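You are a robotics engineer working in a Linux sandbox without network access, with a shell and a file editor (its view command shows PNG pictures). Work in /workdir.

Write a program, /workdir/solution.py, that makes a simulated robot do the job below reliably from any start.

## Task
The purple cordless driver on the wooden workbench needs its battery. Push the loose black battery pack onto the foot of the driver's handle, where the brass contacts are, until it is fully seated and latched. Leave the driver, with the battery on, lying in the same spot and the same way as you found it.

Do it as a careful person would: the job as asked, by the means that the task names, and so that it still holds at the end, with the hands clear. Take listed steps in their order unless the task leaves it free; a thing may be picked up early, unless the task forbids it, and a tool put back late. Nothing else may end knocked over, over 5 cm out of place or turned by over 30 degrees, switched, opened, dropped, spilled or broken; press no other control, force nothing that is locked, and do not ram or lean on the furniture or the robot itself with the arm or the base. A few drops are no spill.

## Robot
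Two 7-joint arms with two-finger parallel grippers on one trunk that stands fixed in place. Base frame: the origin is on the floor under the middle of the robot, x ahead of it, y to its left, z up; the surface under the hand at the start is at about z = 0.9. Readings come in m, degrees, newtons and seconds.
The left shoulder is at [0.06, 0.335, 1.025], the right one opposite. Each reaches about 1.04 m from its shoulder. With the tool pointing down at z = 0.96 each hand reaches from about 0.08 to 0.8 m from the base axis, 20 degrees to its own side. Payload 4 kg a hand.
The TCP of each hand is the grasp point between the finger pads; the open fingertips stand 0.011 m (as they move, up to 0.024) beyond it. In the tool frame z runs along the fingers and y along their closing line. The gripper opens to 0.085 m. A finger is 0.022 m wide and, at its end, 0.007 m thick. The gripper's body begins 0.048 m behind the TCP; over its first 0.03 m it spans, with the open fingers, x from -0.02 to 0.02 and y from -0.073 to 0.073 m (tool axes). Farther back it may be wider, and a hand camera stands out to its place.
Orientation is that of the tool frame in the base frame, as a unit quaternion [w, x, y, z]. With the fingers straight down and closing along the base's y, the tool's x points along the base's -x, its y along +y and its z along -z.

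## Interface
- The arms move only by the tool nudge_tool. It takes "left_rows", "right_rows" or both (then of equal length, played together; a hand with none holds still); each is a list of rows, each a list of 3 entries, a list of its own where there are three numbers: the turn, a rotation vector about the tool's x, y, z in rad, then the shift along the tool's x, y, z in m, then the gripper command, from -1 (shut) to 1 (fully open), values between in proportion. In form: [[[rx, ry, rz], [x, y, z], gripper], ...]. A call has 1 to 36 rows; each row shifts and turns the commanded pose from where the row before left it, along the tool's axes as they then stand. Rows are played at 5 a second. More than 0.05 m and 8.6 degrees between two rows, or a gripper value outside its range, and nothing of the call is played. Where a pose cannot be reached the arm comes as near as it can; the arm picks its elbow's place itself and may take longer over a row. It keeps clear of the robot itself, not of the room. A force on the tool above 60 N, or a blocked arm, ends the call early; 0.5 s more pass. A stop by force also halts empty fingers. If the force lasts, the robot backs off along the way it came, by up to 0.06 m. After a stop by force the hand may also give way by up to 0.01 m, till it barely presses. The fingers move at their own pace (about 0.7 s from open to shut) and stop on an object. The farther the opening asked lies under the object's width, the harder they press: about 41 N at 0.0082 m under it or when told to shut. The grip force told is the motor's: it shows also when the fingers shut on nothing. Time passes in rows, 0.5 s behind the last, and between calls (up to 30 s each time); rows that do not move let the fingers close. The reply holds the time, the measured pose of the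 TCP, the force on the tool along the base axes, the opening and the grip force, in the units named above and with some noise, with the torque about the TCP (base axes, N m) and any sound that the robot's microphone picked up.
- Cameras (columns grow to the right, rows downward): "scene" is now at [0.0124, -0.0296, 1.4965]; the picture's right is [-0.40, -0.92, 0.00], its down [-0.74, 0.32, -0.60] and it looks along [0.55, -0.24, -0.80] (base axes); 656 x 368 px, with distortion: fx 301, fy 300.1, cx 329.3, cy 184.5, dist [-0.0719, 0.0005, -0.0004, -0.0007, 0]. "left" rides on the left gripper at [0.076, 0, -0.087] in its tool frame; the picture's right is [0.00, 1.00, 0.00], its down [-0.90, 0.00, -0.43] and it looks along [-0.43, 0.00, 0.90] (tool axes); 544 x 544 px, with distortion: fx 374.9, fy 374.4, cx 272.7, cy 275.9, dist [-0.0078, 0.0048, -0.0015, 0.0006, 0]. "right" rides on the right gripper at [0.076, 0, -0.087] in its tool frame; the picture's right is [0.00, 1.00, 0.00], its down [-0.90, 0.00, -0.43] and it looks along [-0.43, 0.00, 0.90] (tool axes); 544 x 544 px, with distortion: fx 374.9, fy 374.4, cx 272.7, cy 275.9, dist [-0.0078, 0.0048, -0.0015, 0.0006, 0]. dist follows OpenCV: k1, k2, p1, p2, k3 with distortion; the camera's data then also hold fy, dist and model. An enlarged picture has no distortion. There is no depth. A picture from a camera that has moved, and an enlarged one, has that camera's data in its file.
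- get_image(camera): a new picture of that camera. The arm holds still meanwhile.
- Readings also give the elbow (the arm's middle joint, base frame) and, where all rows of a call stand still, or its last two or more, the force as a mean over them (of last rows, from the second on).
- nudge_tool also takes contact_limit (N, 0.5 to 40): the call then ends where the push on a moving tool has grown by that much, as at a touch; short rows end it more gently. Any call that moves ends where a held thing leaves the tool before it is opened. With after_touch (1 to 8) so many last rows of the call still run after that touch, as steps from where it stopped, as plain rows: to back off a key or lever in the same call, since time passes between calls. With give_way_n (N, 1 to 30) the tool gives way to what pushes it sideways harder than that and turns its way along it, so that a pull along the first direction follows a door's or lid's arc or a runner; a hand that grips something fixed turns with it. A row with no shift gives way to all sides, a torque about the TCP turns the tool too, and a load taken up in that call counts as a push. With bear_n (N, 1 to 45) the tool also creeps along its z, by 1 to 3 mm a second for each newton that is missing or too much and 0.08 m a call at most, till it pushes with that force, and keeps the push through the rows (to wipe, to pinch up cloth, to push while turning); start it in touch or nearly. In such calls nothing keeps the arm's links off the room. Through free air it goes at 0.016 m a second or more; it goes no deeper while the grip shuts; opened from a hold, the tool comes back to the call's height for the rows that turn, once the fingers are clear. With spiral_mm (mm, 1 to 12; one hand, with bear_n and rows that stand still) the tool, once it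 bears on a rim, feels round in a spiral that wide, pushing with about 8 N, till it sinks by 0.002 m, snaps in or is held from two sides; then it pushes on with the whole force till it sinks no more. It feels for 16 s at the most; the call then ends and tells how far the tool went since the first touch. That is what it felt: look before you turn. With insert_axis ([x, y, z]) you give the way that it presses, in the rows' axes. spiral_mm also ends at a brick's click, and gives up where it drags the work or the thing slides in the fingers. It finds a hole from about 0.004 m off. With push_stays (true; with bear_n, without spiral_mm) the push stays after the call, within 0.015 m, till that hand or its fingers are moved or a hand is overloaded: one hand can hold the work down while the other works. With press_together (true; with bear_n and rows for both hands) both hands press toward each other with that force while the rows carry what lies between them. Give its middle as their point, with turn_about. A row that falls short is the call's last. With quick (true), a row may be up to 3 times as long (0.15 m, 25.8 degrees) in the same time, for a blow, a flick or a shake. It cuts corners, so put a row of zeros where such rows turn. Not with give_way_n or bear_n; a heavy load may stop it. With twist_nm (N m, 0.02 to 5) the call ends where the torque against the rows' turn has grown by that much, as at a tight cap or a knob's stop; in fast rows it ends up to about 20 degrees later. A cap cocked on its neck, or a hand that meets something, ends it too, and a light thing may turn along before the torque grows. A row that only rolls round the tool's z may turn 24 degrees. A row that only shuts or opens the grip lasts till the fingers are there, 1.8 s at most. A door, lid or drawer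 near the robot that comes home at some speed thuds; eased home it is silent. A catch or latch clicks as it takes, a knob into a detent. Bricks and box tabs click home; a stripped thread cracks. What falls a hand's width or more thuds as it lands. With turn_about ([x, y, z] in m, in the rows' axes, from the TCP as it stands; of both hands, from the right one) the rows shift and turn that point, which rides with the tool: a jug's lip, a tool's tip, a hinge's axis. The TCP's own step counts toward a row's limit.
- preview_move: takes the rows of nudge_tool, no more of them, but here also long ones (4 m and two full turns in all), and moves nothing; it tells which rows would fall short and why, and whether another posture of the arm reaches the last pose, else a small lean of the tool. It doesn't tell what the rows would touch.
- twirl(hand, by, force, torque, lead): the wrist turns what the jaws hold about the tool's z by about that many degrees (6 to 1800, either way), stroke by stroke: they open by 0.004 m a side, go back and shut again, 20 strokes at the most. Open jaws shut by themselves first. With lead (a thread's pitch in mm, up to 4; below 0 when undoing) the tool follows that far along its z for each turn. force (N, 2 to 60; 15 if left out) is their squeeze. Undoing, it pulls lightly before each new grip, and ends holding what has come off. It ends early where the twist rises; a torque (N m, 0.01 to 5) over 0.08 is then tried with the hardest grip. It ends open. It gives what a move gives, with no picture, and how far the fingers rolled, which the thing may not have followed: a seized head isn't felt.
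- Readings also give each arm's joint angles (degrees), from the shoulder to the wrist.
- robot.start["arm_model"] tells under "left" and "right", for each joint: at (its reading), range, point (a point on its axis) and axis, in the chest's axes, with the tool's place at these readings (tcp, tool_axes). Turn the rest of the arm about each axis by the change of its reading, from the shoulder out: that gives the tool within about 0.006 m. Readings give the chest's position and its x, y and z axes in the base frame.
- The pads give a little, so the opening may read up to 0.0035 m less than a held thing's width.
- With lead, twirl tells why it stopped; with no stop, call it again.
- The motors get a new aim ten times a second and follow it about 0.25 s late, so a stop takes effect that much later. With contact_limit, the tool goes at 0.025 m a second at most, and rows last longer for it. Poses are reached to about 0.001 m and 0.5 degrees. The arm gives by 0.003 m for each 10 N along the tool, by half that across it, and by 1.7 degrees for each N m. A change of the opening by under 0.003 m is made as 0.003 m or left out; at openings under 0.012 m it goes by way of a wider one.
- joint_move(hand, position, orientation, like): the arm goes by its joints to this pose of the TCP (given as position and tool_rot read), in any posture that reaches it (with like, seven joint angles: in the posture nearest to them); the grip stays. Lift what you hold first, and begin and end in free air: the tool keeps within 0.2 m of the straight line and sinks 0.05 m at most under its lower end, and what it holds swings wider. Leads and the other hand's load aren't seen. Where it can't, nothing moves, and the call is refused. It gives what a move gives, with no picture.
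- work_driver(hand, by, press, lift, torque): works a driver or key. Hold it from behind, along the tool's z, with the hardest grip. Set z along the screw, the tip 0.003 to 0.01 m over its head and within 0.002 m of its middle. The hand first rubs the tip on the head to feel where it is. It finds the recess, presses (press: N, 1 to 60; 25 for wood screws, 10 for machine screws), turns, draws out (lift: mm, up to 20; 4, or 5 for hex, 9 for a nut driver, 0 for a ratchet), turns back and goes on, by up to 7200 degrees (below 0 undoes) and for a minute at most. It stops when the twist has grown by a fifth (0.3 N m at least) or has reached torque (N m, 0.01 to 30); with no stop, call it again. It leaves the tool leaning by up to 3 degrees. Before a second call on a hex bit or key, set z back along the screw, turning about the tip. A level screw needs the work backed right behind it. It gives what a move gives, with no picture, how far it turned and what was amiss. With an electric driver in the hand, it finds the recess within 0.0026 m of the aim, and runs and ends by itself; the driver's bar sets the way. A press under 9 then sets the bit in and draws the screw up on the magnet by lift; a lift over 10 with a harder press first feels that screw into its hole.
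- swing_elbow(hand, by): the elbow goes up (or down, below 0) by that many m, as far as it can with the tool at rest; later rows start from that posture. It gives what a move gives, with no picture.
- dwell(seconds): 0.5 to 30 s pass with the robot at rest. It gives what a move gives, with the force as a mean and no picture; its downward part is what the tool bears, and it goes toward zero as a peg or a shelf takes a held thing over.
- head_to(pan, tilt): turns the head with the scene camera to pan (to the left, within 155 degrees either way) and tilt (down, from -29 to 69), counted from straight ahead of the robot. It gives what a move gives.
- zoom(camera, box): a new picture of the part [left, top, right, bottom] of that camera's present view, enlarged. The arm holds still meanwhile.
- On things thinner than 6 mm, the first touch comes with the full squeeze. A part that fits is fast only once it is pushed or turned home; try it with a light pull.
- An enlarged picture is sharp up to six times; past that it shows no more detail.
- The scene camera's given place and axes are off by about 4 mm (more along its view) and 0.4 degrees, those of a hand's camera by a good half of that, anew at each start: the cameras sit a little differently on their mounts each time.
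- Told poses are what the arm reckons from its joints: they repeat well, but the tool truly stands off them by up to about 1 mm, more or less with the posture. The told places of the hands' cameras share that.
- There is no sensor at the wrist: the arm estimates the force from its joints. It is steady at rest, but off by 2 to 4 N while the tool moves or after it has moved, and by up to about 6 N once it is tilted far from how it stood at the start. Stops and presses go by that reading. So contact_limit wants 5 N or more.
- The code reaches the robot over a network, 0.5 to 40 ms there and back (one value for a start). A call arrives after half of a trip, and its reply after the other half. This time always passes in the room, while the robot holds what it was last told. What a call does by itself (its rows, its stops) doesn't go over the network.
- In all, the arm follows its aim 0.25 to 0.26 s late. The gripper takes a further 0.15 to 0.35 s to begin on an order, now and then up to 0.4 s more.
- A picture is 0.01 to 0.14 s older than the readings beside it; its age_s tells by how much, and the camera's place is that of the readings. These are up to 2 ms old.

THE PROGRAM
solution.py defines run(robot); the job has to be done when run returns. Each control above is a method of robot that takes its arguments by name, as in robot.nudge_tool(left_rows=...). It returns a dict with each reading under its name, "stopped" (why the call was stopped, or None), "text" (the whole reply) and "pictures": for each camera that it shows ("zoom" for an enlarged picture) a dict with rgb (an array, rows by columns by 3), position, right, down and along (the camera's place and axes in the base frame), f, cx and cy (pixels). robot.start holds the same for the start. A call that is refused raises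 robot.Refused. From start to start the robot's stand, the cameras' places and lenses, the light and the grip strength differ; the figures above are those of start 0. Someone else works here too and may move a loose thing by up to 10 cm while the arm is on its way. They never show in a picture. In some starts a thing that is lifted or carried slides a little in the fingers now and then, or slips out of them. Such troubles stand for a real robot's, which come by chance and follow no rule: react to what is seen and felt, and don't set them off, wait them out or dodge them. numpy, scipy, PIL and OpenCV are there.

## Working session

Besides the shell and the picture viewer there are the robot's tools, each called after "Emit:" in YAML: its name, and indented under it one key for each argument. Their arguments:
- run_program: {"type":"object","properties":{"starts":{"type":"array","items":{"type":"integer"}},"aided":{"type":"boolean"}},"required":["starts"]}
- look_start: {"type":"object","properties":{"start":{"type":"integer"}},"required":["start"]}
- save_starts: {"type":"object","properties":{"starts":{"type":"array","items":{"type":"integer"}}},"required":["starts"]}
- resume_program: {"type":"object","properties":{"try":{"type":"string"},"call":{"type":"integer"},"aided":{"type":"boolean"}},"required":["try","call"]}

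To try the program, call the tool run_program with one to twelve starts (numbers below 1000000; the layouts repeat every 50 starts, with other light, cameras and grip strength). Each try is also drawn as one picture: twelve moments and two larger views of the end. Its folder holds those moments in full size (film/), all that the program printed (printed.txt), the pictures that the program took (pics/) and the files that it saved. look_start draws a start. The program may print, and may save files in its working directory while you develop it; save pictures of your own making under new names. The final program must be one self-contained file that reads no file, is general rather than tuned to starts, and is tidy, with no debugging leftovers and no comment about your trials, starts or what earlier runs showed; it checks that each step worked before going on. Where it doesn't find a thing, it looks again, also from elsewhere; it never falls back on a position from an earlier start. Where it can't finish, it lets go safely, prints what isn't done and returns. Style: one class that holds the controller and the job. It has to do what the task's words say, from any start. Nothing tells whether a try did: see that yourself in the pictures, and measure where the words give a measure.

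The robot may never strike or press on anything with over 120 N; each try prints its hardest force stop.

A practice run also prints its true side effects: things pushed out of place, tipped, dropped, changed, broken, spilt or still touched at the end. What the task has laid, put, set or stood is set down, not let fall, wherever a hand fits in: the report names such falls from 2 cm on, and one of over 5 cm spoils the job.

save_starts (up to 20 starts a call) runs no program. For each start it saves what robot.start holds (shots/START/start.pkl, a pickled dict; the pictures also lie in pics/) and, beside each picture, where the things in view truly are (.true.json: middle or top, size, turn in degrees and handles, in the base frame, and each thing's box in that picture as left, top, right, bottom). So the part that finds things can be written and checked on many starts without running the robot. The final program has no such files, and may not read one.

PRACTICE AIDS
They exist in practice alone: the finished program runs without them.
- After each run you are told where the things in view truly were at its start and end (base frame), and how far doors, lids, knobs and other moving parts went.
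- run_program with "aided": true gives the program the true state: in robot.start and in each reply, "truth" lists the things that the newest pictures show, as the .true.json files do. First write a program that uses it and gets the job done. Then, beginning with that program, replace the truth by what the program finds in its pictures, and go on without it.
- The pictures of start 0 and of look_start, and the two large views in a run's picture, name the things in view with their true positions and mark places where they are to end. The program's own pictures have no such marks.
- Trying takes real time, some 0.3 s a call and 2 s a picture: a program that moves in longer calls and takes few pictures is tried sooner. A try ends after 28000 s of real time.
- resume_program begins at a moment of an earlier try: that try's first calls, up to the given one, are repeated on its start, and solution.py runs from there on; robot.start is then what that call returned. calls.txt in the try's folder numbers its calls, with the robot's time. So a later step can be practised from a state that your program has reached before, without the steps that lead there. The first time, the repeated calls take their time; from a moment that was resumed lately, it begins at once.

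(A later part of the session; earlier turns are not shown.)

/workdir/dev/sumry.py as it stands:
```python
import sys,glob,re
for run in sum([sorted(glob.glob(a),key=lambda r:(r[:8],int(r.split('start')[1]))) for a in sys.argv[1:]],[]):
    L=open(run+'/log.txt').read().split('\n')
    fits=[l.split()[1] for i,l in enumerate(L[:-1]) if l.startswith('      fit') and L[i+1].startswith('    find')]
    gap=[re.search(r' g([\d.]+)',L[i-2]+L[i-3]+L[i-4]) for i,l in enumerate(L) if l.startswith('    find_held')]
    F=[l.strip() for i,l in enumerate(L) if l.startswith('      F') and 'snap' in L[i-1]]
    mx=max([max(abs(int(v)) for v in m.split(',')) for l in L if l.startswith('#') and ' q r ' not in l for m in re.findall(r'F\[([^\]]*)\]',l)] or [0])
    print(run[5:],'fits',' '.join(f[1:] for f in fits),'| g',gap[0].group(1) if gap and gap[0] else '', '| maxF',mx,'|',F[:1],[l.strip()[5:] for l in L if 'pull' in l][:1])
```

Emit:
run_program:
  starts: [2006,5,3012,3117,3229,3333,3440,3548,3652,3764,3875,3986]

```text
start 2006: the program ran to its end; ended at 105 s after 77 calls; force stops 0; side effects: none; picture: runs/042_start2006/film.png
truly, at the start (base frame, m): cordless driver middle [0.663, -0.079, 0.928], turned -135.0 degrees; weathered deck board middle [0.41, -0.368, 0.911], turned -137.0 degrees; paint brush middle [0.53, -0.403, 0.908], turned 49.0 degrees; driver trigger middle [0.697, -0.059, 0.928], slid to -0.0 (shut 0.0, open 0.007)
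truly, at the end (base frame, m): cordless driver middle [0.665, -0.079, 0.929], turned -135.0 degrees; battery pack middle [0.631, 0.039, 0.931], turned 45.0 degrees; driver trigger middle [0.699, -0.058, 0.929], slid to -0.0 (shut 0.0, open 0.007); direction switch middle [0.773, -0.106, 0.933], turned to 0.1 degrees (shut 0.0, open 56.0); paint brush middle [0.53, -0.403, 0.908], turned 49.0 degrees; heat gun middle [0.842, -0.414, 0.935], turned 35.0 degrees; weathered deck board middle [0.41, -0.368, 0.911], turned -137.0 degrees; scaled hose barb middle [0.955, -0.007, 0.922], turned 45.0 degrees; heat gun cord middle [0.913, -0.326, 0.91]; ultrasonic bath power button middle [0.988, -0.174, 0.926], slid to -0.0 (shut 0.0, open 0.002); scaled return nozzle middle [1.025, 0.064, 0.914], turned 45.0 degrees; word dial middle [0.633, -0.64, 0.995], turned to 0.0 degrees (shut 0.0, open 140.0); ultrasonic bath timer knob middle [1.027, -0.127, 0.932], turned to 0.0 degrees (shut 0.0, open 270.0)
truly, parts that move: driver trigger slides from 0 (shut) to 7 (open) mm: -0 at the start, -0 to -0 on the way, -0 at the end; print key slides from 0 (shut) to 4 (open) mm: -0 at the start, -0 to -0 on the way, -0 at the end; word dial turns from 0 (shut) to 140 (open) degrees: 0 at the start, 0 to 0 on the way, 0 at the end; heat gun switch turns from 0 (shut) to 56 (open) degrees: -0 at the start, -0 to -0 on the way, -0 at the end; direction switch turns from 0 (shut) to 56 (open) degrees: 0 at the start, 0 to 0.1 on the way, 0.1 at the end; ultrasonic bath timer knob turns from 0 (shut) to 270 (open) degrees: 0 at the start, 0 to 0 on the way, 0 at the end; ultrasonic bath power button slides from 0 (shut) to 2 (open) mm: -0 at the start, -0 to -0 on the way, -0 at the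 end
PRESS snap [27.5, 32.1]
Done: the pack is latched and the driver lies as it was found.

start 5: the program ran to its end; ended at 105 s after 75 calls; force stops 0; side effects: none; picture: runs/042_start5/film.png
truly, at the start (base frame, m): cordless driver middle [0.592, -0.08, 0.928], turned -135.0 degrees; driver trigger middle [0.626, -0.059, 0.928], slid to -0.0 (shut 0.0, open 0.007); weathered deck board middle [0.339, -0.368, 0.911], turned -137.0 degrees; paint brush middle [0.46, -0.403, 0.908], turned 49.0 degrees; direction switch middle [0.701, -0.107, 0.934], turned to 0.0 degrees (shut 0.0, open 56.0); battery pack middle [0.813, 0.106, 0.921], turned 45.0 degrees
truly, at the end (base frame, m): cordless driver middle [0.593, -0.079, 0.929], turned -135.0 degrees; battery pack middle [0.56, 0.039, 0.931], turned 45.0 degrees; driver trigger middle [0.627, -0.059, 0.929], slid to -0.0 (shut 0.0, open 0.007); direction switch middle [0.702, -0.107, 0.933], turned to 0.1 degrees (shut 0.0, open 56.0); paint brush middle [0.46, -0.403, 0.908], turned 49.0 degrees; heat gun middle [0.771, -0.415, 0.935], turned 35.0 degrees; weathered deck board middle [0.339, -0.368, 0.911], turned -137.0 degrees; scaled hose barb middle [0.884, -0.007, 0.922], turned 45.0 degrees; heat gun cord middle [0.842, -0.326, 0.91]; scaled return nozzle middle [0.955, 0.063, 0.914], turned 45.0 degrees; ultrasonic bath power button middle [0.917, -0.174, 0.926], slid to -0.0 (shut 0.0, open 0.002); word dial middle [0.562, -0.64, 0.995], turned to 0.0 degrees (shut 0.0, open 140.0); ultrasonic bath timer knob middle [0.956, -0.127, 0.932], turned to 0.0 degrees (shut 0.0, open 270.0)
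truly, parts that move: driver trigger slides from 0 (shut) to 7 (open) mm: -0 at the start, -0 to -0 on the way, -0 at the end; direction switch turns from 0 (shut) to 56 (open) degrees: 0 at the start, 0 to 0.1 on the way, 0.1 at the end; print key slides from 0 (shut) to 4 (open) mm: -0 at the start, -0 to -0 on the way, -0 at the end; word dial turns from 0 (shut) to 140 (open) degrees: 0 at the start, 0 to 0 on the way, 0 at the end; heat gun switch turns from 0 (shut) to 56 (open) degrees: -0 at the start, -0 to -0 on the way, -0 at the end; ultrasonic bath timer knob turns from 0 (shut) to 270 (open) degrees: 0 at the start, 0 to 0 on the way, 0 at the end; ultrasonic bath power button slides from 0 (shut) to 2 (open) mm: -0 at the start, -0 to -0 on the way, -0 at the end; returns drawer slides from 0 (shut) to 115 (open) mm: 0 at the start, 0 to 0 on the way, 0 at the end
SLID [ 0.4  0.4 -6. ] [-0.5  5.8  1.4]
PRESS snap [20.4, 22.9]
Done: the pack is latched and the driver lies as it was found.

start 3012: the program ran to its end; ended at 109 s after 77 calls; force stops 0; side effects: none; picture: runs/042_start3012/film.png
truly, at the start (base frame, m): cordless driver middle [0.663, -0.15, 0.928], turned -135.0 degrees; weathered deck board middle [0.41, -0.438, 0.911], turned -137.0 degrees; paint brush middle [0.53, -0.474, 0.908], turned 49.0 degrees; driver trigger middle [0.697, -0.13, 0.928], slid to -0.0 (shut 0.0, open 0.007); direction switch middle [0.771, -0.178, 0.934], turned to 0.0 degrees (shut 0.0, open 56.0)
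truly, at the end (base frame, m): cordless driver middle [0.664, -0.15, 0.929], turned -135.0 degrees; battery pack middle [0.63, -0.033, 0.931], turned 45.0 degrees; driver trigger middle [0.698, -0.13, 0.929], slid to -0.0 (shut 0.0, open 0.007); direction switch middle [0.773, -0.178, 0.933], turned to 0.1 degrees (shut 0.0, open 56.0); paint brush middle [0.53, -0.474, 0.908], turned 49.0 degrees; weathered deck board middle [0.41, -0.438, 0.911], turned -137.0 degrees; scaled hose barb middle [0.955, -0.078, 0.922], turned 45.0 degrees; heat gun middle [0.842, -0.485, 0.935], turned 35.0 degrees; heat gun cord middle [0.913, -0.397, 0.91]; scaled return nozzle middle [1.025, -0.007, 0.914], turned 45.0 degrees; ultrasonic bath power button middle [0.988, -0.245, 0.926], slid to -0.0 (shut 0.0, open 0.002); ultrasonic bath timer knob middle [1.027, -0.198, 0.932], turned to 0.0 degrees (shut 0.0, open 270.0)
truly, parts that move: driver trigger slides from 0 (shut) to 7 (open) mm: -0 at the start, -0 to -0 on the way, -0 at the end; direction switch turns from 0 (shut) to 56 (open) degrees: 0 at the start, 0 to 0.1 on the way, 0.1 at the end; word dial turns from 0 (shut) to 140 (open) degrees: 0 at the start, 0 to 0 on the way, 0 at the end; heat gun switch turns from 0 (shut) to 56 (open) degrees: -0 at the start, -0 to -0 on the way, -0 at the end; print key slides from 0 (shut) to 4 (open) mm: -0 at the start, -0 to -0 on the way, -0 at the end; ultrasonic bath timer knob turns from 0 (shut) to 270 (open) degrees: 0 at the start, 0 to 0 on the way, 0 at the end; ultrasonic bath power button slides from 0 (shut) to 2 (open) mm: -0 at the start, -0 to -0 on the way, -0 at the end
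PRESS snap [24.6, 26.5]
Done: the pack is latched and the driver lies as it was found.

start 3117: the program ran to its end; ended at 108 s after 77 calls; force stops 0; side effects: none; picture: runs/042_start3117/film.png
truly, at the start (base frame, m): cordless driver middle [0.663, -0.15, 0.928], turned -135.0 degrees; weathered deck board middle [0.41, -0.438, 0.911], turned -137.0 degrees; driver trigger middle [0.697, -0.13, 0.928], slid to -0.0 (shut 0.0, open 0.007); paint brush middle [0.53, -0.474, 0.908], turned 49.0 degrees; direction switch middle [0.771, -0.178, 0.934], turned to 0.0 degrees (shut 0.0, open 56.0)
truly, at the end (base frame, m): cordless driver middle [0.665, -0.151, 0.929], turned -135.0 degrees; battery pack middle [0.631, -0.033, 0.931], turned 45.0 degrees; driver trigger middle [0.698, -0.13, 0.929], slid to -0.0 (shut 0.0, open 0.007); direction switch middle [0.773, -0.178, 0.933], turned to 0.1 degrees (shut 0.0, open 56.0); paint brush middle [0.53, -0.474, 0.908], turned 49.0 degrees; weathered deck board middle [0.41, -0.438, 0.911], turned -137.0 degrees; scaled hose barb middle [0.955, -0.078, 0.922], turned 45.0 degrees; heat gun middle [0.842, -0.485, 0.935], turned 35.0 degrees; heat gun cord middle [0.913, -0.397, 0.91]; scaled return nozzle middle [1.025, -0.007, 0.914], turned 45.0 degrees; ultrasonic bath power button middle [0.988, -0.245, 0.926], slid to -0.0 (shut 0.0, open 0.002); ultrasonic bath timer knob middle [1.027, -0.198, 0.932], turned to 0.0 degrees (shut 0.0, open 270.0)
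truly, parts that move: driver trigger slides from 0 (shut) to 7 (open) mm: -0 at the start, -0 to -0 on the way, -0 at the end; direction switch turns from 0 (shut) to 56 (open) degrees: 0 at the start, 0 to 0.1 on the way, 0.1 at the end; print key slides from 0 (shut) to 4 (open) mm: -0 at the start, -0 to -0 on the way, -0 at the end; word dial turns from 0 (shut) to 140 (open) degrees: 0 at the start, 0 to 0 on the way, 0 at the end; heat gun switch turns from 0 (shut) to 56 (open) degrees: -0 at the start, -0 to -0 on the way, -0 at the end; ultrasonic bath timer knob turns from 0 (shut) to 270 (open) degrees: 0 at the start, 0 to 0 on the way, 0 at the end; ultrasonic bath power button slides from 0 (shut) to 2 (open) mm: -0 at the start, -0 to -0 on the way, -0 at the end
PRESS snap [27.0, 29.2]
Done: the pack is latched and the driver lies as it was found.

start 3229: the program ran to its end; ended at 107 s after 75 calls; force stops 0; side effects: none; picture: runs/042_start3229/film.png
truly, at the start (base frame, m): cordless driver middle [0.627, -0.115, 0.928], turned -135.0 degrees; weathered deck board middle [0.375, -0.403, 0.911], turned -137.0 degrees; driver trigger middle [0.661, -0.094, 0.928], slid to -0.0 (shut 0.0, open 0.007); paint brush middle [0.495, -0.439, 0.908], turned 49.0 degrees
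truly, at the end (base frame, m): cordless driver middle [0.629, -0.114, 0.929], turned -135.0 degrees; battery pack middle [0.595, 0.004, 0.93], turned 45.0 degrees; driver trigger middle [0.663, -0.093, 0.929], slid to -0.0 (shut 0.0, open 0.007); direction switch middle [0.738, -0.141, 0.933], turned to 0.1 degrees (shut 0.0, open 56.0); paint brush middle [0.495, -0.439, 0.908], turned 49.0 degrees; heat gun middle [0.807, -0.45, 0.935], turned 35.0 degrees; weathered deck board middle [0.375, -0.403, 0.911], turned -137.0 degrees; scaled hose barb middle [0.919, -0.043, 0.922], turned 45.0 degrees; heat gun cord middle [0.877, -0.362, 0.91]; scaled return nozzle middle [0.99, 0.028, 0.914], turned 45.0 degrees; ultrasonic bath power button middle [0.953, -0.21, 0.926], slid to -0.0 (shut 0.0, open 0.002); ultrasonic bath timer knob middle [0.991, -0.162, 0.932], turned to 0.0 degrees (shut 0.0, open 270.0)
truly, parts that move: driver trigger slides from 0 (shut) to 7 (open) mm: -0 at the start, -0 to -0 on the way, -0 at the end; print key slides from 0 (shut) to 4 (open) mm: -0 at the start, -0 to -0 on the way, -0 at the end; word dial turns from 0 (shut) to 140 (open) degrees: 0 at the start, 0 to 0 on the way, 0 at the end; heat gun switch turns from 0 (shut) to 56 (open) degrees: -0 at the start, -0 to -0 on the way, -0 at the end; direction switch turns from 0 (shut) to 56 (open) degrees: 0 at the start, 0 to 0.1 on the way, 0.1 at the end; ultrasonic bath timer knob turns from 0 (shut) to 270 (open) degrees: 0 at the start, 0 to 0 on the way, 0 at the end; ultrasonic bath power button slides from 0 (shut) to 2 (open) mm: -0 at the start, -0 to -0 on the way, -0 at the end
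PRESS snap [16.7, 22.1]
Done: the pack is latched and the driver lies as it was found.

start 3333: the program ran to its end; ended at 106 s after 76 calls; force stops 0; side effects: none; picture: runs/042_start3333/film.png
truly, at the start (base frame, m): cordless driver middle [0.627, -0.115, 0.928], turned -135.0 degrees; weathered deck board middle [0.375, -0.403, 0.911], turned -137.0 degrees; paint brush middle [0.495, -0.439, 0.908], turned 49.0 degrees; driver trigger middle [0.661, -0.094, 0.928], slid to -0.0 (shut 0.0, open 0.007); direction switch middle [0.736, -0.142, 0.934], turned to 0.0 degrees (shut 0.0, open 56.0); heat gun switch middle [0.76, -0.422, 0.981], turned to -0.0 degrees (shut 0.0, open 56.0)
truly, at the end (base frame, m): cordless driver middle [0.629, -0.115, 0.929], turned -135.0 degrees; battery pack middle [0.595, 0.003, 0.931], turned 45.0 degrees; driver trigger middle [0.662, -0.094, 0.929], slid to -0.0 (shut 0.0, open 0.007); direction switch middle [0.737, -0.142, 0.933], turned to 0.1 degrees (shut 0.0, open 56.0); paint brush middle [0.495, -0.439, 0.908], turned 49.0 degrees; heat gun middle [0.807, -0.45, 0.935], turned 35.0 degrees; weathered deck board middle [0.375, -0.403, 0.911], turned -137.0 degrees; scaled hose barb middle [0.919, -0.043, 0.922], turned 45.0 degrees; heat gun cord middle [0.877, -0.362, 0.91]; scaled return nozzle middle [0.99, 0.028, 0.914], turned 45.0 degrees; ultrasonic bath power button middle [0.953, -0.21, 0.926], slid to -0.0 (shut 0.0, open 0.002); ultrasonic bath timer knob middle [0.991, -0.162, 0.932], turned to 0.0 degrees (shut 0.0, open 270.0)
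truly, parts that move: driver trigger slides from 0 (shut) to 7 (open) mm: -0 at the start, -0 to -0 on the way, -0 at the end; direction switch turns from 0 (shut) to 56 (open) degrees: 0 at the start, 0 to 0.1 on the way, 0.1 at the end; heat gun switch turns from 0 (shut) to 56 (open) degrees: -0 at the start, -0 to -0 on the way, -0 at the end; print key slides from 0 (shut) to 4 (open) mm: -0 at the start, -0 to -0 on the way, -0 at the end; word dial turns from 0 (shut) to 140 (open) degrees: 0 at the start, 0 to 0 on the way, 0 at the end; ultrasonic bath timer knob turns from 0 (shut) to 270 (open) degrees: 0 at the start, 0 to 0 on the way, 0 at the end; ultrasonic bath power button slides from 0 (shut) to 2 (open) mm: -0 at the start, -0 to -0 on the way, -0 at the end
SLID [-1.2  0.2 -6.4] [-0.3  4.4 -0. ]
PRESS snap [23.3, 27.3]
Done: the pack is latched and the driver lies as it was found.

start 3440: the program ran to its end; ended at 109 s after 79 calls; force stops 0; side effects: none; picture: runs/042_start3440/film.png
truly, at the start (base frame, m): cordless driver middle [0.627, -0.115, 0.928], turned -135.0 degrees; weathered deck board middle [0.375, -0.403, 0.911], turned -137.0 degrees; driver trigger middle [0.661, -0.094, 0.928], slid to -0.0 (shut 0.0, open 0.007); paint brush middle [0.495, -0.439, 0.908], turned 49.0 degrees
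truly, at the end (base frame, m): cordless driver middle [0.629, -0.114, 0.929], turned -135.0 degrees; battery pack middle [0.596, 0.004, 0.93], turned 45.0 degrees; driver trigger middle [0.663, -0.094, 0.929], slid to -0.0 (shut 0.0, open 0.007); direction switch middle [0.738, -0.141, 0.933], turned to 0.1 degrees (shut 0.0, open 56.0); paint brush middle [0.495, -0.439, 0.908], turned 49.0 degrees; heat gun middle [0.807, -0.45, 0.935], turned 35.0 degrees; weathered deck board middle [0.375, -0.403, 0.911], turned -137.0 degrees; scaled hose barb middle [0.919, -0.043, 0.922], turned 45.0 degrees; heat gun cord middle [0.877, -0.362, 0.91]; scaled return nozzle middle [0.99, 0.028, 0.914], turned 45.0 degrees; ultrasonic bath power button middle [0.953, -0.21, 0.926], slid to -0.0 (shut 0.0, open 0.002); word dial middle [0.597, -0.675, 0.995], turned to 0.0 degrees (shut 0.0, open 140.0); ultrasonic bath timer knob middle [0.991, -0.162, 0.932], turned to 0.0 degrees (shut 0.0, open 270.0)
truly, parts that move: driver trigger slides from 0 (shut) to 7 (open) mm: -0 at the start, -0 to -0 on the way, -0 at the end; word dial turns from 0 (shut) to 140 (open) degrees: 0 at the start, 0 to 0 on the way, 0 at the end; print key slides from 0 (shut) to 4 (open) mm: -0 at the start, -0 to -0 on the way, -0 at the end; heat gun switch turns from 0 (shut) to 56 (open) degrees: -0 at the start, -0 to -0 on the way, -0 at the end; direction switch turns from 0 (shut) to 56 (open) degrees: 0 at the start, 0 to 0.1 on the way, 0.1 at the end; ultrasonic bath timer knob turns from 0 (shut) to 270 (open) degrees: 0 at the start, 0 to 0 on the way, 0 at the end; ultrasonic bath power button slides from 0 (shut) to 2 (open) mm: -0 at the start, -0 to -0 on the way, -0 at the end
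SLID [ -1.8  -0.1 -10.8] [-0.8  8.5  0.5]
SLID [ 0.3  0.3 -8.8] [0.5 1.1 0.7]
PRESS snap [29.8, 32.8]
Done: the pack is latched and the driver lies as it was found.

start 3548: the program ran to its end; ended at 104 s after 74 calls; force stops 0; side effects: none; picture: runs/042_start3548/film.png
truly, at the start (base frame, m): cordless driver middle [0.627, -0.115, 0.928], turned -135.0 degrees; weathered deck board middle [0.375, -0.403, 0.911], turned -137.0 degrees; paint brush middle [0.495, -0.439, 0.908], turned 49.0 degrees; driver trigger middle [0.661, -0.094, 0.928], slid to -0.0 (shut 0.0, open 0.007)
truly, at the end (base frame, m): cordless driver middle [0.629, -0.112, 0.929], turned -135.0 degrees; battery pack middle [0.596, 0.006, 0.93], turned 45.0 degrees; driver trigger middle [0.663, -0.092, 0.929], slid to -0.0 (shut 0.0, open 0.007); direction switch middle [0.738, -0.14, 0.933], turned to 0.1 degrees (shut 0.0, open 56.0); paint brush middle [0.495, -0.439, 0.908], turned 49.0 degrees; heat gun middle [0.807, -0.45, 0.935], turned 35.0 degrees; weathered deck board middle [0.375, -0.403, 0.911], turned -137.0 degrees; scaled hose barb middle [0.919, -0.043, 0.922], turned 45.0 degrees; heat gun cord middle [0.877, -0.362, 0.91]; scaled return nozzle middle [0.99, 0.028, 0.914], turned 45.0 degrees; ultrasonic bath power button middle [0.953, -0.21, 0.926], slid to -0.0 (shut 0.0, open 0.002); ultrasonic bath timer knob middle [0.991, -0.162, 0.932], turned to 0.0 degrees (shut 0.0, open 270.0)
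truly, parts that move: driver trigger slides from 0 (shut) to 7 (open) mm: -0 at the start, -0 to -0 on the way, -0 at the end; print key slides from 0 (shut) to 4 (open) mm: -0 at the start, -0 to -0 on the way, -0 at the end; word dial turns from 0 (shut) to 140 (open) degrees: 0 at the start, 0 to 0 on the way, 0 at the end; heat gun switch turns from 0 (shut) to 56 (open) degrees: -0 at the start, -0 to -0 on the way, -0 at the end; direction switch turns from 0 (shut) to 56 (open) degrees: 0 at the start, 0 to 0.1 on the way, 0.1 at the end; ultrasonic bath timer knob turns from 0 (shut) to 270 (open) degrees: 0 at the start, 0 to 0 on the way, 0 at the end; ultrasonic bath power button slides from 0 (shut) to 2 (open) mm: -0 at the start, -0 to -0 on the way, -0 at the end
PRESS snap [16.9, 18.5]
Done: the pack is latched and the driver lies as it was found.

start 3652: the program ran to its end; ended at 105 s after 76 calls; force stops 0; side effects: none; picture: runs/042_start3652/film.png
truly, at the start (base frame, m): cordless driver middle [0.663, -0.15, 0.928], turned -135.0 degrees; weathered deck board middle [0.41, -0.438, 0.911], turned -137.0 degrees; paint brush middle [0.53, -0.474, 0.908], turned 49.0 degrees; driver trigger middle [0.697, -0.13, 0.928], slid to -0.0 (shut 0.0, open 0.007); direction switch middle [0.771, -0.178, 0.934], turned to 0.0 degrees (shut 0.0, open 56.0)
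truly, at the end (base frame, m): cordless driver middle [0.664, -0.149, 0.929], turned -135.0 degrees; battery pack middle [0.631, -0.031, 0.93], turned 45.0 degrees; driver trigger middle [0.698, -0.128, 0.929], slid to -0.0 (shut 0.0, open 0.007); direction switch middle [0.773, -0.176, 0.933], turned to 0.1 degrees (shut 0.0, open 56.0); paint brush middle [0.53, -0.474, 0.908], turned 49.0 degrees; weathered deck board middle [0.41, -0.438, 0.911], turned -137.0 degrees; scaled hose barb middle [0.955, -0.078, 0.922], turned 45.0 degrees; heat gun middle [0.842, -0.485, 0.935], turned 35.0 degrees; heat gun cord middle [0.913, -0.397, 0.91]; scaled return nozzle middle [1.025, -0.007, 0.914], turned 45.0 degrees; ultrasonic bath power button middle [0.988, -0.245, 0.926], slid to -0.0 (shut 0.0, open 0.002); ultrasonic bath timer knob middle [1.027, -0.198, 0.932], turned to 0.0 degrees (shut 0.0, open 270.0)
truly, parts that move: driver trigger slides from 0 (shut) to 7 (open) mm: -0 at the start, -0 to -0 on the way, -0 at the end; direction switch turns from 0 (shut) to 56 (open) degrees: 0 at the start, 0 to 0.1 on the way, 0.1 at the end; print key slides from 0 (shut) to 4 (open) mm: -0 at the start, -0 to -0 on the way, -0 at the end; word dial turns from 0 (shut) to 140 (open) degrees: 0 at the start, 0 to 0 on the way, 0 at the end; heat gun switch turns from 0 (shut) to 56 (open) degrees: -0 at the start, -0 to -0 on the way, -0 at the end; ultrasonic bath timer knob turns from 0 (shut) to 270 (open) degrees: 0 at the start, 0 to 0 on the way, 0 at the end; ultrasonic bath power button slides from 0 (shut) to 2 (open) mm: -0 at the start, -0 to -0 on the way, -0 at the end
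PRESS snap [17.6, 19.6]
Done: the pack is latched and the driver lies as it was found.

start 3764: the program ran to its end; ended at 106 s after 78 calls; force stops 0; side effects: none; picture: runs/042_start3764/film.png
truly, at the start (base frame, m): cordless driver middle [0.627, -0.115, 0.928], turned -135.0 degrees; weathered deck board middle [0.375, -0.403, 0.911], turned -137.0 degrees; driver trigger middle [0.661, -0.094, 0.928], slid to -0.0 (shut 0.0, open 0.007); paint brush middle [0.495, -0.439, 0.908], turned 49.0 degrees
truly, at the end (base frame, m): cordless driver middle [0.63, -0.114, 0.929], turned -135.0 degrees; battery pack middle [0.596, 0.004, 0.93], turned 45.0 degrees; driver trigger middle [0.664, -0.093, 0.929], slid to -0.0 (shut 0.0, open 0.007); direction switch middle [0.739, -0.141, 0.933], turned to 0.1 degrees (shut 0.0, open 56.0); paint brush middle [0.495, -0.439, 0.908], turned 49.0 degrees; heat gun middle [0.807, -0.45, 0.935], turned 35.0 degrees; weathered deck board middle [0.375, -0.403, 0.911], turned -137.0 degrees; scaled hose barb middle [0.919, -0.043, 0.922], turned 45.0 degrees; heat gun cord middle [0.877, -0.362, 0.91]; scaled return nozzle middle [0.99, 0.028, 0.914], turned 45.0 degrees; ultrasonic bath power button middle [0.953, -0.21, 0.926], slid to -0.0 (shut 0.0, open 0.002); ultrasonic bath timer knob middle [0.991, -0.162, 0.932], turned to 0.0 degrees (shut 0.0, open 270.0)
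truly, parts that move: driver trigger slides from 0 (shut) to 7 (open) mm: -0 at the start, -0 to -0 on the way, -0 at the end; print key slides from 0 (shut) to 4 (open) mm: -0 at the start, -0 to -0 on the way, -0 at the end; word dial turns from 0 (shut) to 140 (open) degrees: 0 at the start, 0 to 0 on the way, 0 at the end; heat gun switch turns from 0 (shut) to 56 (open) degrees: -0 at the start, -0 to -0 on the way, -0 at the end; direction switch turns from 0 (shut) to 56 (open) degrees: 0 at the start, 0 to 0.1 on the way, 0.1 at the end; ultrasonic bath timer knob turns from 0 (shut) to 270 (open) degrees: 0 at the start, 0 to 0 on the way, 0 at the end; ultrasonic bath power button slides from 0 (shut) to 2 (open) mm: -0 at the start, -0 to -0 on the way, -0 at the end
PRESS snap [17.2, 19.3]
Done: the pack is latched and the driver lies as it was found.

start 3875: the program ran to its end; ended at 108 s after 77 calls; force stops 0; side effects: none; picture: runs/042_start3875/film.png
truly, at the start (base frame, m): cordless driver middle [0.592, -0.08, 0.928], turned -135.0 degrees; weathered deck board middle [0.339, -0.368, 0.911], turned -137.0 degrees; driver trigger middle [0.626, -0.059, 0.928], slid to -0.0 (shut 0.0, open 0.007); paint brush middle [0.46, -0.403, 0.908], turned 49.0 degrees
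truly, at the end (base frame, m): cordless driver middle [0.595, -0.078, 0.929], turned -135.0 degrees; battery pack middle [0.561, 0.04, 0.93], turned 45.0 degrees; driver trigger middle [0.629, -0.058, 0.929], slid to -0.0 (shut 0.0, open 0.007); direction switch middle [0.703, -0.105, 0.933], turned to 0.1 degrees (shut 0.0, open 56.0); paint brush middle [0.46, -0.403, 0.908], turned 49.0 degrees; heat gun middle [0.771, -0.415, 0.935], turned 35.0 degrees; weathered deck board middle [0.339, -0.368, 0.911], turned -137.0 degrees; scaled hose barb middle [0.884, -0.007, 0.922], turned 45.0 degrees; heat gun cord middle [0.842, -0.326, 0.91]; scaled return nozzle middle [0.955, 0.063, 0.914], turned 45.0 degrees; ultrasonic bath power button middle [0.917, -0.174, 0.926], slid to -0.0 (shut 0.0, open 0.002); ultrasonic bath timer knob middle [0.956, -0.127, 0.932], turned to 0.0 degrees (shut 0.0, open 270.0)
truly, parts that move: driver trigger slides from 0 (shut) to 7 (open) mm: -0 at the start, -0 to -0 on the way, -0 at the end; word dial turns from 0 (shut) to 140 (open) degrees: 0 at the start, 0 to 0 on the way, 0 at the end; heat gun switch turns from 0 (shut) to 56 (open) degrees: -0 at the start, -0 to -0 on the way, -0 at the end; print key slides from 0 (shut) to 4 (open) mm: -0 at the start, -0 to -0 on the way, -0 at the end; direction switch turns from 0 (shut) to 56 (open) degrees: 0 at the start, 0 to 0.1 on the way, 0.1 at the end; ultrasonic bath timer knob turns from 0 (shut) to 270 (open) degrees: 0 at the start, 0 to 0 on the way, 0 at the end; ultrasonic bath power button slides from 0 (shut) to 2 (open) mm: -0 at the start, -0 to -0 on the way, -0 at the end; odd bits drawer slides from 0 (shut) to 115 (open) mm: 0 at the start, 0 to 0 on the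 way, 0 at the end
PRESS snap [25.8, 28.7]
Done: the pack is latched and the driver lies as it was found.

start 3986: the program ran to its end; ended at 107 s after 77 calls; force stops 0; side effects: none; picture: runs/042_start3986/film.png
truly, at the start (base frame, m): cordless driver middle [0.627, -0.115, 0.928], turned -135.0 degrees; weathered deck board middle [0.375, -0.403, 0.911], turned -137.0 degrees; paint brush middle [0.495, -0.439, 0.908], turned 49.0 degrees; driver trigger middle [0.661, -0.094, 0.928], slid to -0.0 (shut 0.0, open 0.007); direction switch middle [0.736, -0.142, 0.934], turned to 0.0 degrees (shut 0.0, open 56.0)
truly, at the end (base frame, m): cordless driver middle [0.628, -0.116, 0.929], turned -135.0 degrees; battery pack middle [0.593, 0.002, 0.93], turned 45.0 degrees; driver trigger middle [0.662, -0.095, 0.929], slid to -0.0 (shut 0.0, open 0.007); direction switch middle [0.737, -0.142, 0.933], turned to 0.1 degrees (shut 0.0, open 56.0); paint brush middle [0.495, -0.439, 0.908], turned 49.0 degrees; heat gun middle [0.807, -0.45, 0.935], turned 35.0 degrees; weathered deck board middle [0.375, -0.403, 0.911], turned -137.0 degrees; scaled hose barb middle [0.919, -0.043, 0.922], turned 45.0 degrees; heat gun cord middle [0.877, -0.362, 0.91]; scaled return nozzle middle [0.99, 0.028, 0.914], turned 45.0 degrees; ultrasonic bath power button middle [0.953, -0.21, 0.926], slid to -0.0 (shut 0.0, open 0.002); ultrasonic bath timer knob middle [0.991, -0.162, 0.932], turned to 0.0 degrees (shut 0.0, open 270.0)
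truly, parts that move: driver trigger slides from 0 (shut) to 7 (open) mm: -0 at the start, -0 to -0 on the way, -0 at the end; direction switch turns from 0 (shut) to 56 (open) degrees: 0 at the start, 0 to 0.1 on the way, 0.1 at the end; print key slides from 0 (shut) to 4 (open) mm: -0 at the start, -0 to -0 on the way, -0 at the end; word dial turns from 0 (shut) to 140 (open) degrees: 0 at the start, 0 to 0 on the way, 0 at the end; heat gun switch turns from 0 (shut) to 56 (open) degrees: -0 at the start, -0 to -0 on the way, -0 at the end; ultrasonic bath timer knob turns from 0 (shut) to 270 (open) degrees: 0 at the start, 0 to 0 on the way, 0 at the end; ultrasonic bath power button slides from 0 (shut) to 2 (open) mm: -0 at the start, -0 to -0 on the way, -0 at the end
PRESS snap [18.7, 23.6]
Done: the pack is latched and the driver lies as it was found.
```

```bash
cd /workdir; python dev/sumry.py 'runs/042*' | cut -c1-110; cp dev/main.py solution.py; grep -n "open(\|pickle\|truth\|LOG\|import " solution.py; python -c "import ast;ast.parse(open('solution.py').read())"
```

```text
042_start5 fits .69 .94 .94 .91 .83 .82 .74 .68 .79 .79 .77 .77 | g 61.9 | maxF 12 | ['F [-2.  0. 23.] rel [-0
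042_start2006 fits .68 .90 .94 .94 .76 .75 .73 .67 .84 .75 .76 .79 | g 60.5 | maxF 10 | ['F [-2.  5. 32.] rel 
042_start3012 fits .73 .94 .95 .84 .75 .70 .83 .70 .89 .70 .70 .79 | g 62.4 | maxF 10 | ['F [-1. -0. 26.] rel 
042_start3117 fits .73 .93 .94 .87 .79 .74 .82 .68 .88 .68 .70 .76 | g 60.8 | maxF 11 | ['F [ 0. -0. 29.] rel 
042_start3229 fits .73 .89 .94 .90 .82 .76 .77 .68 .89 .74 .72 .81 | g 64.5 | maxF 12 | ['F [-0.  4. 22.] rel 
042_start3333 fits .75 .93 .82 .78 .80 .86 .83 .70 .86 .76 .76 .78 | g 60.0 | maxF 10 | ['F [ 2.  5. 27.] rel 
042_start3440 fits .70 .92 .94 .89 .81 .83 .79 .72 .85 .81 .78 .82 | g 61.9 | maxF 10 | ['F [-0.  1. 33.] rel 
042_start3548 fits .73 .93 .92 .87 .78 .72 .76 .68 .89 .73 .72 .82 | g 62.8 | maxF 9 | ['F [-1.  7. 19.] rel [
042_start3652 fits .74 .93 .94 .89 .82 .66 .83 .70 .89 .72 .72 .78 | g 64.5 | maxF 10 | ['F [-1.  3. 20.] rel 
042_start3764 fits .71 .92 .92 .88 .83 .74 .80 .67 .89 .76 .74 .81 | g 60.9 | maxF 11 | ['F [ 0.  4. 19.] rel 
042_start3875 fits .68 .91 .91 .86 .79 .72 .74 .68 .90 .72 .71 .81 | g 65.3 | maxF 9 | ['F [-3.  5. 29.] rel [
042_start3986 fits .70 .92 .95 .83 .82 .73 .79 .69 .88 .74 .71 .81 | g 62.4 | maxF 12 | ['F [-1.  4. 24.] rel 
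7:import itertools
9:import cv2
10:import numpy as np
11:from scipy.ndimage import gaussian_filter1d, map_coordinates
12:from scipy.optimize import least_squares
13:from scipy.spatial.transform import Rotation
```

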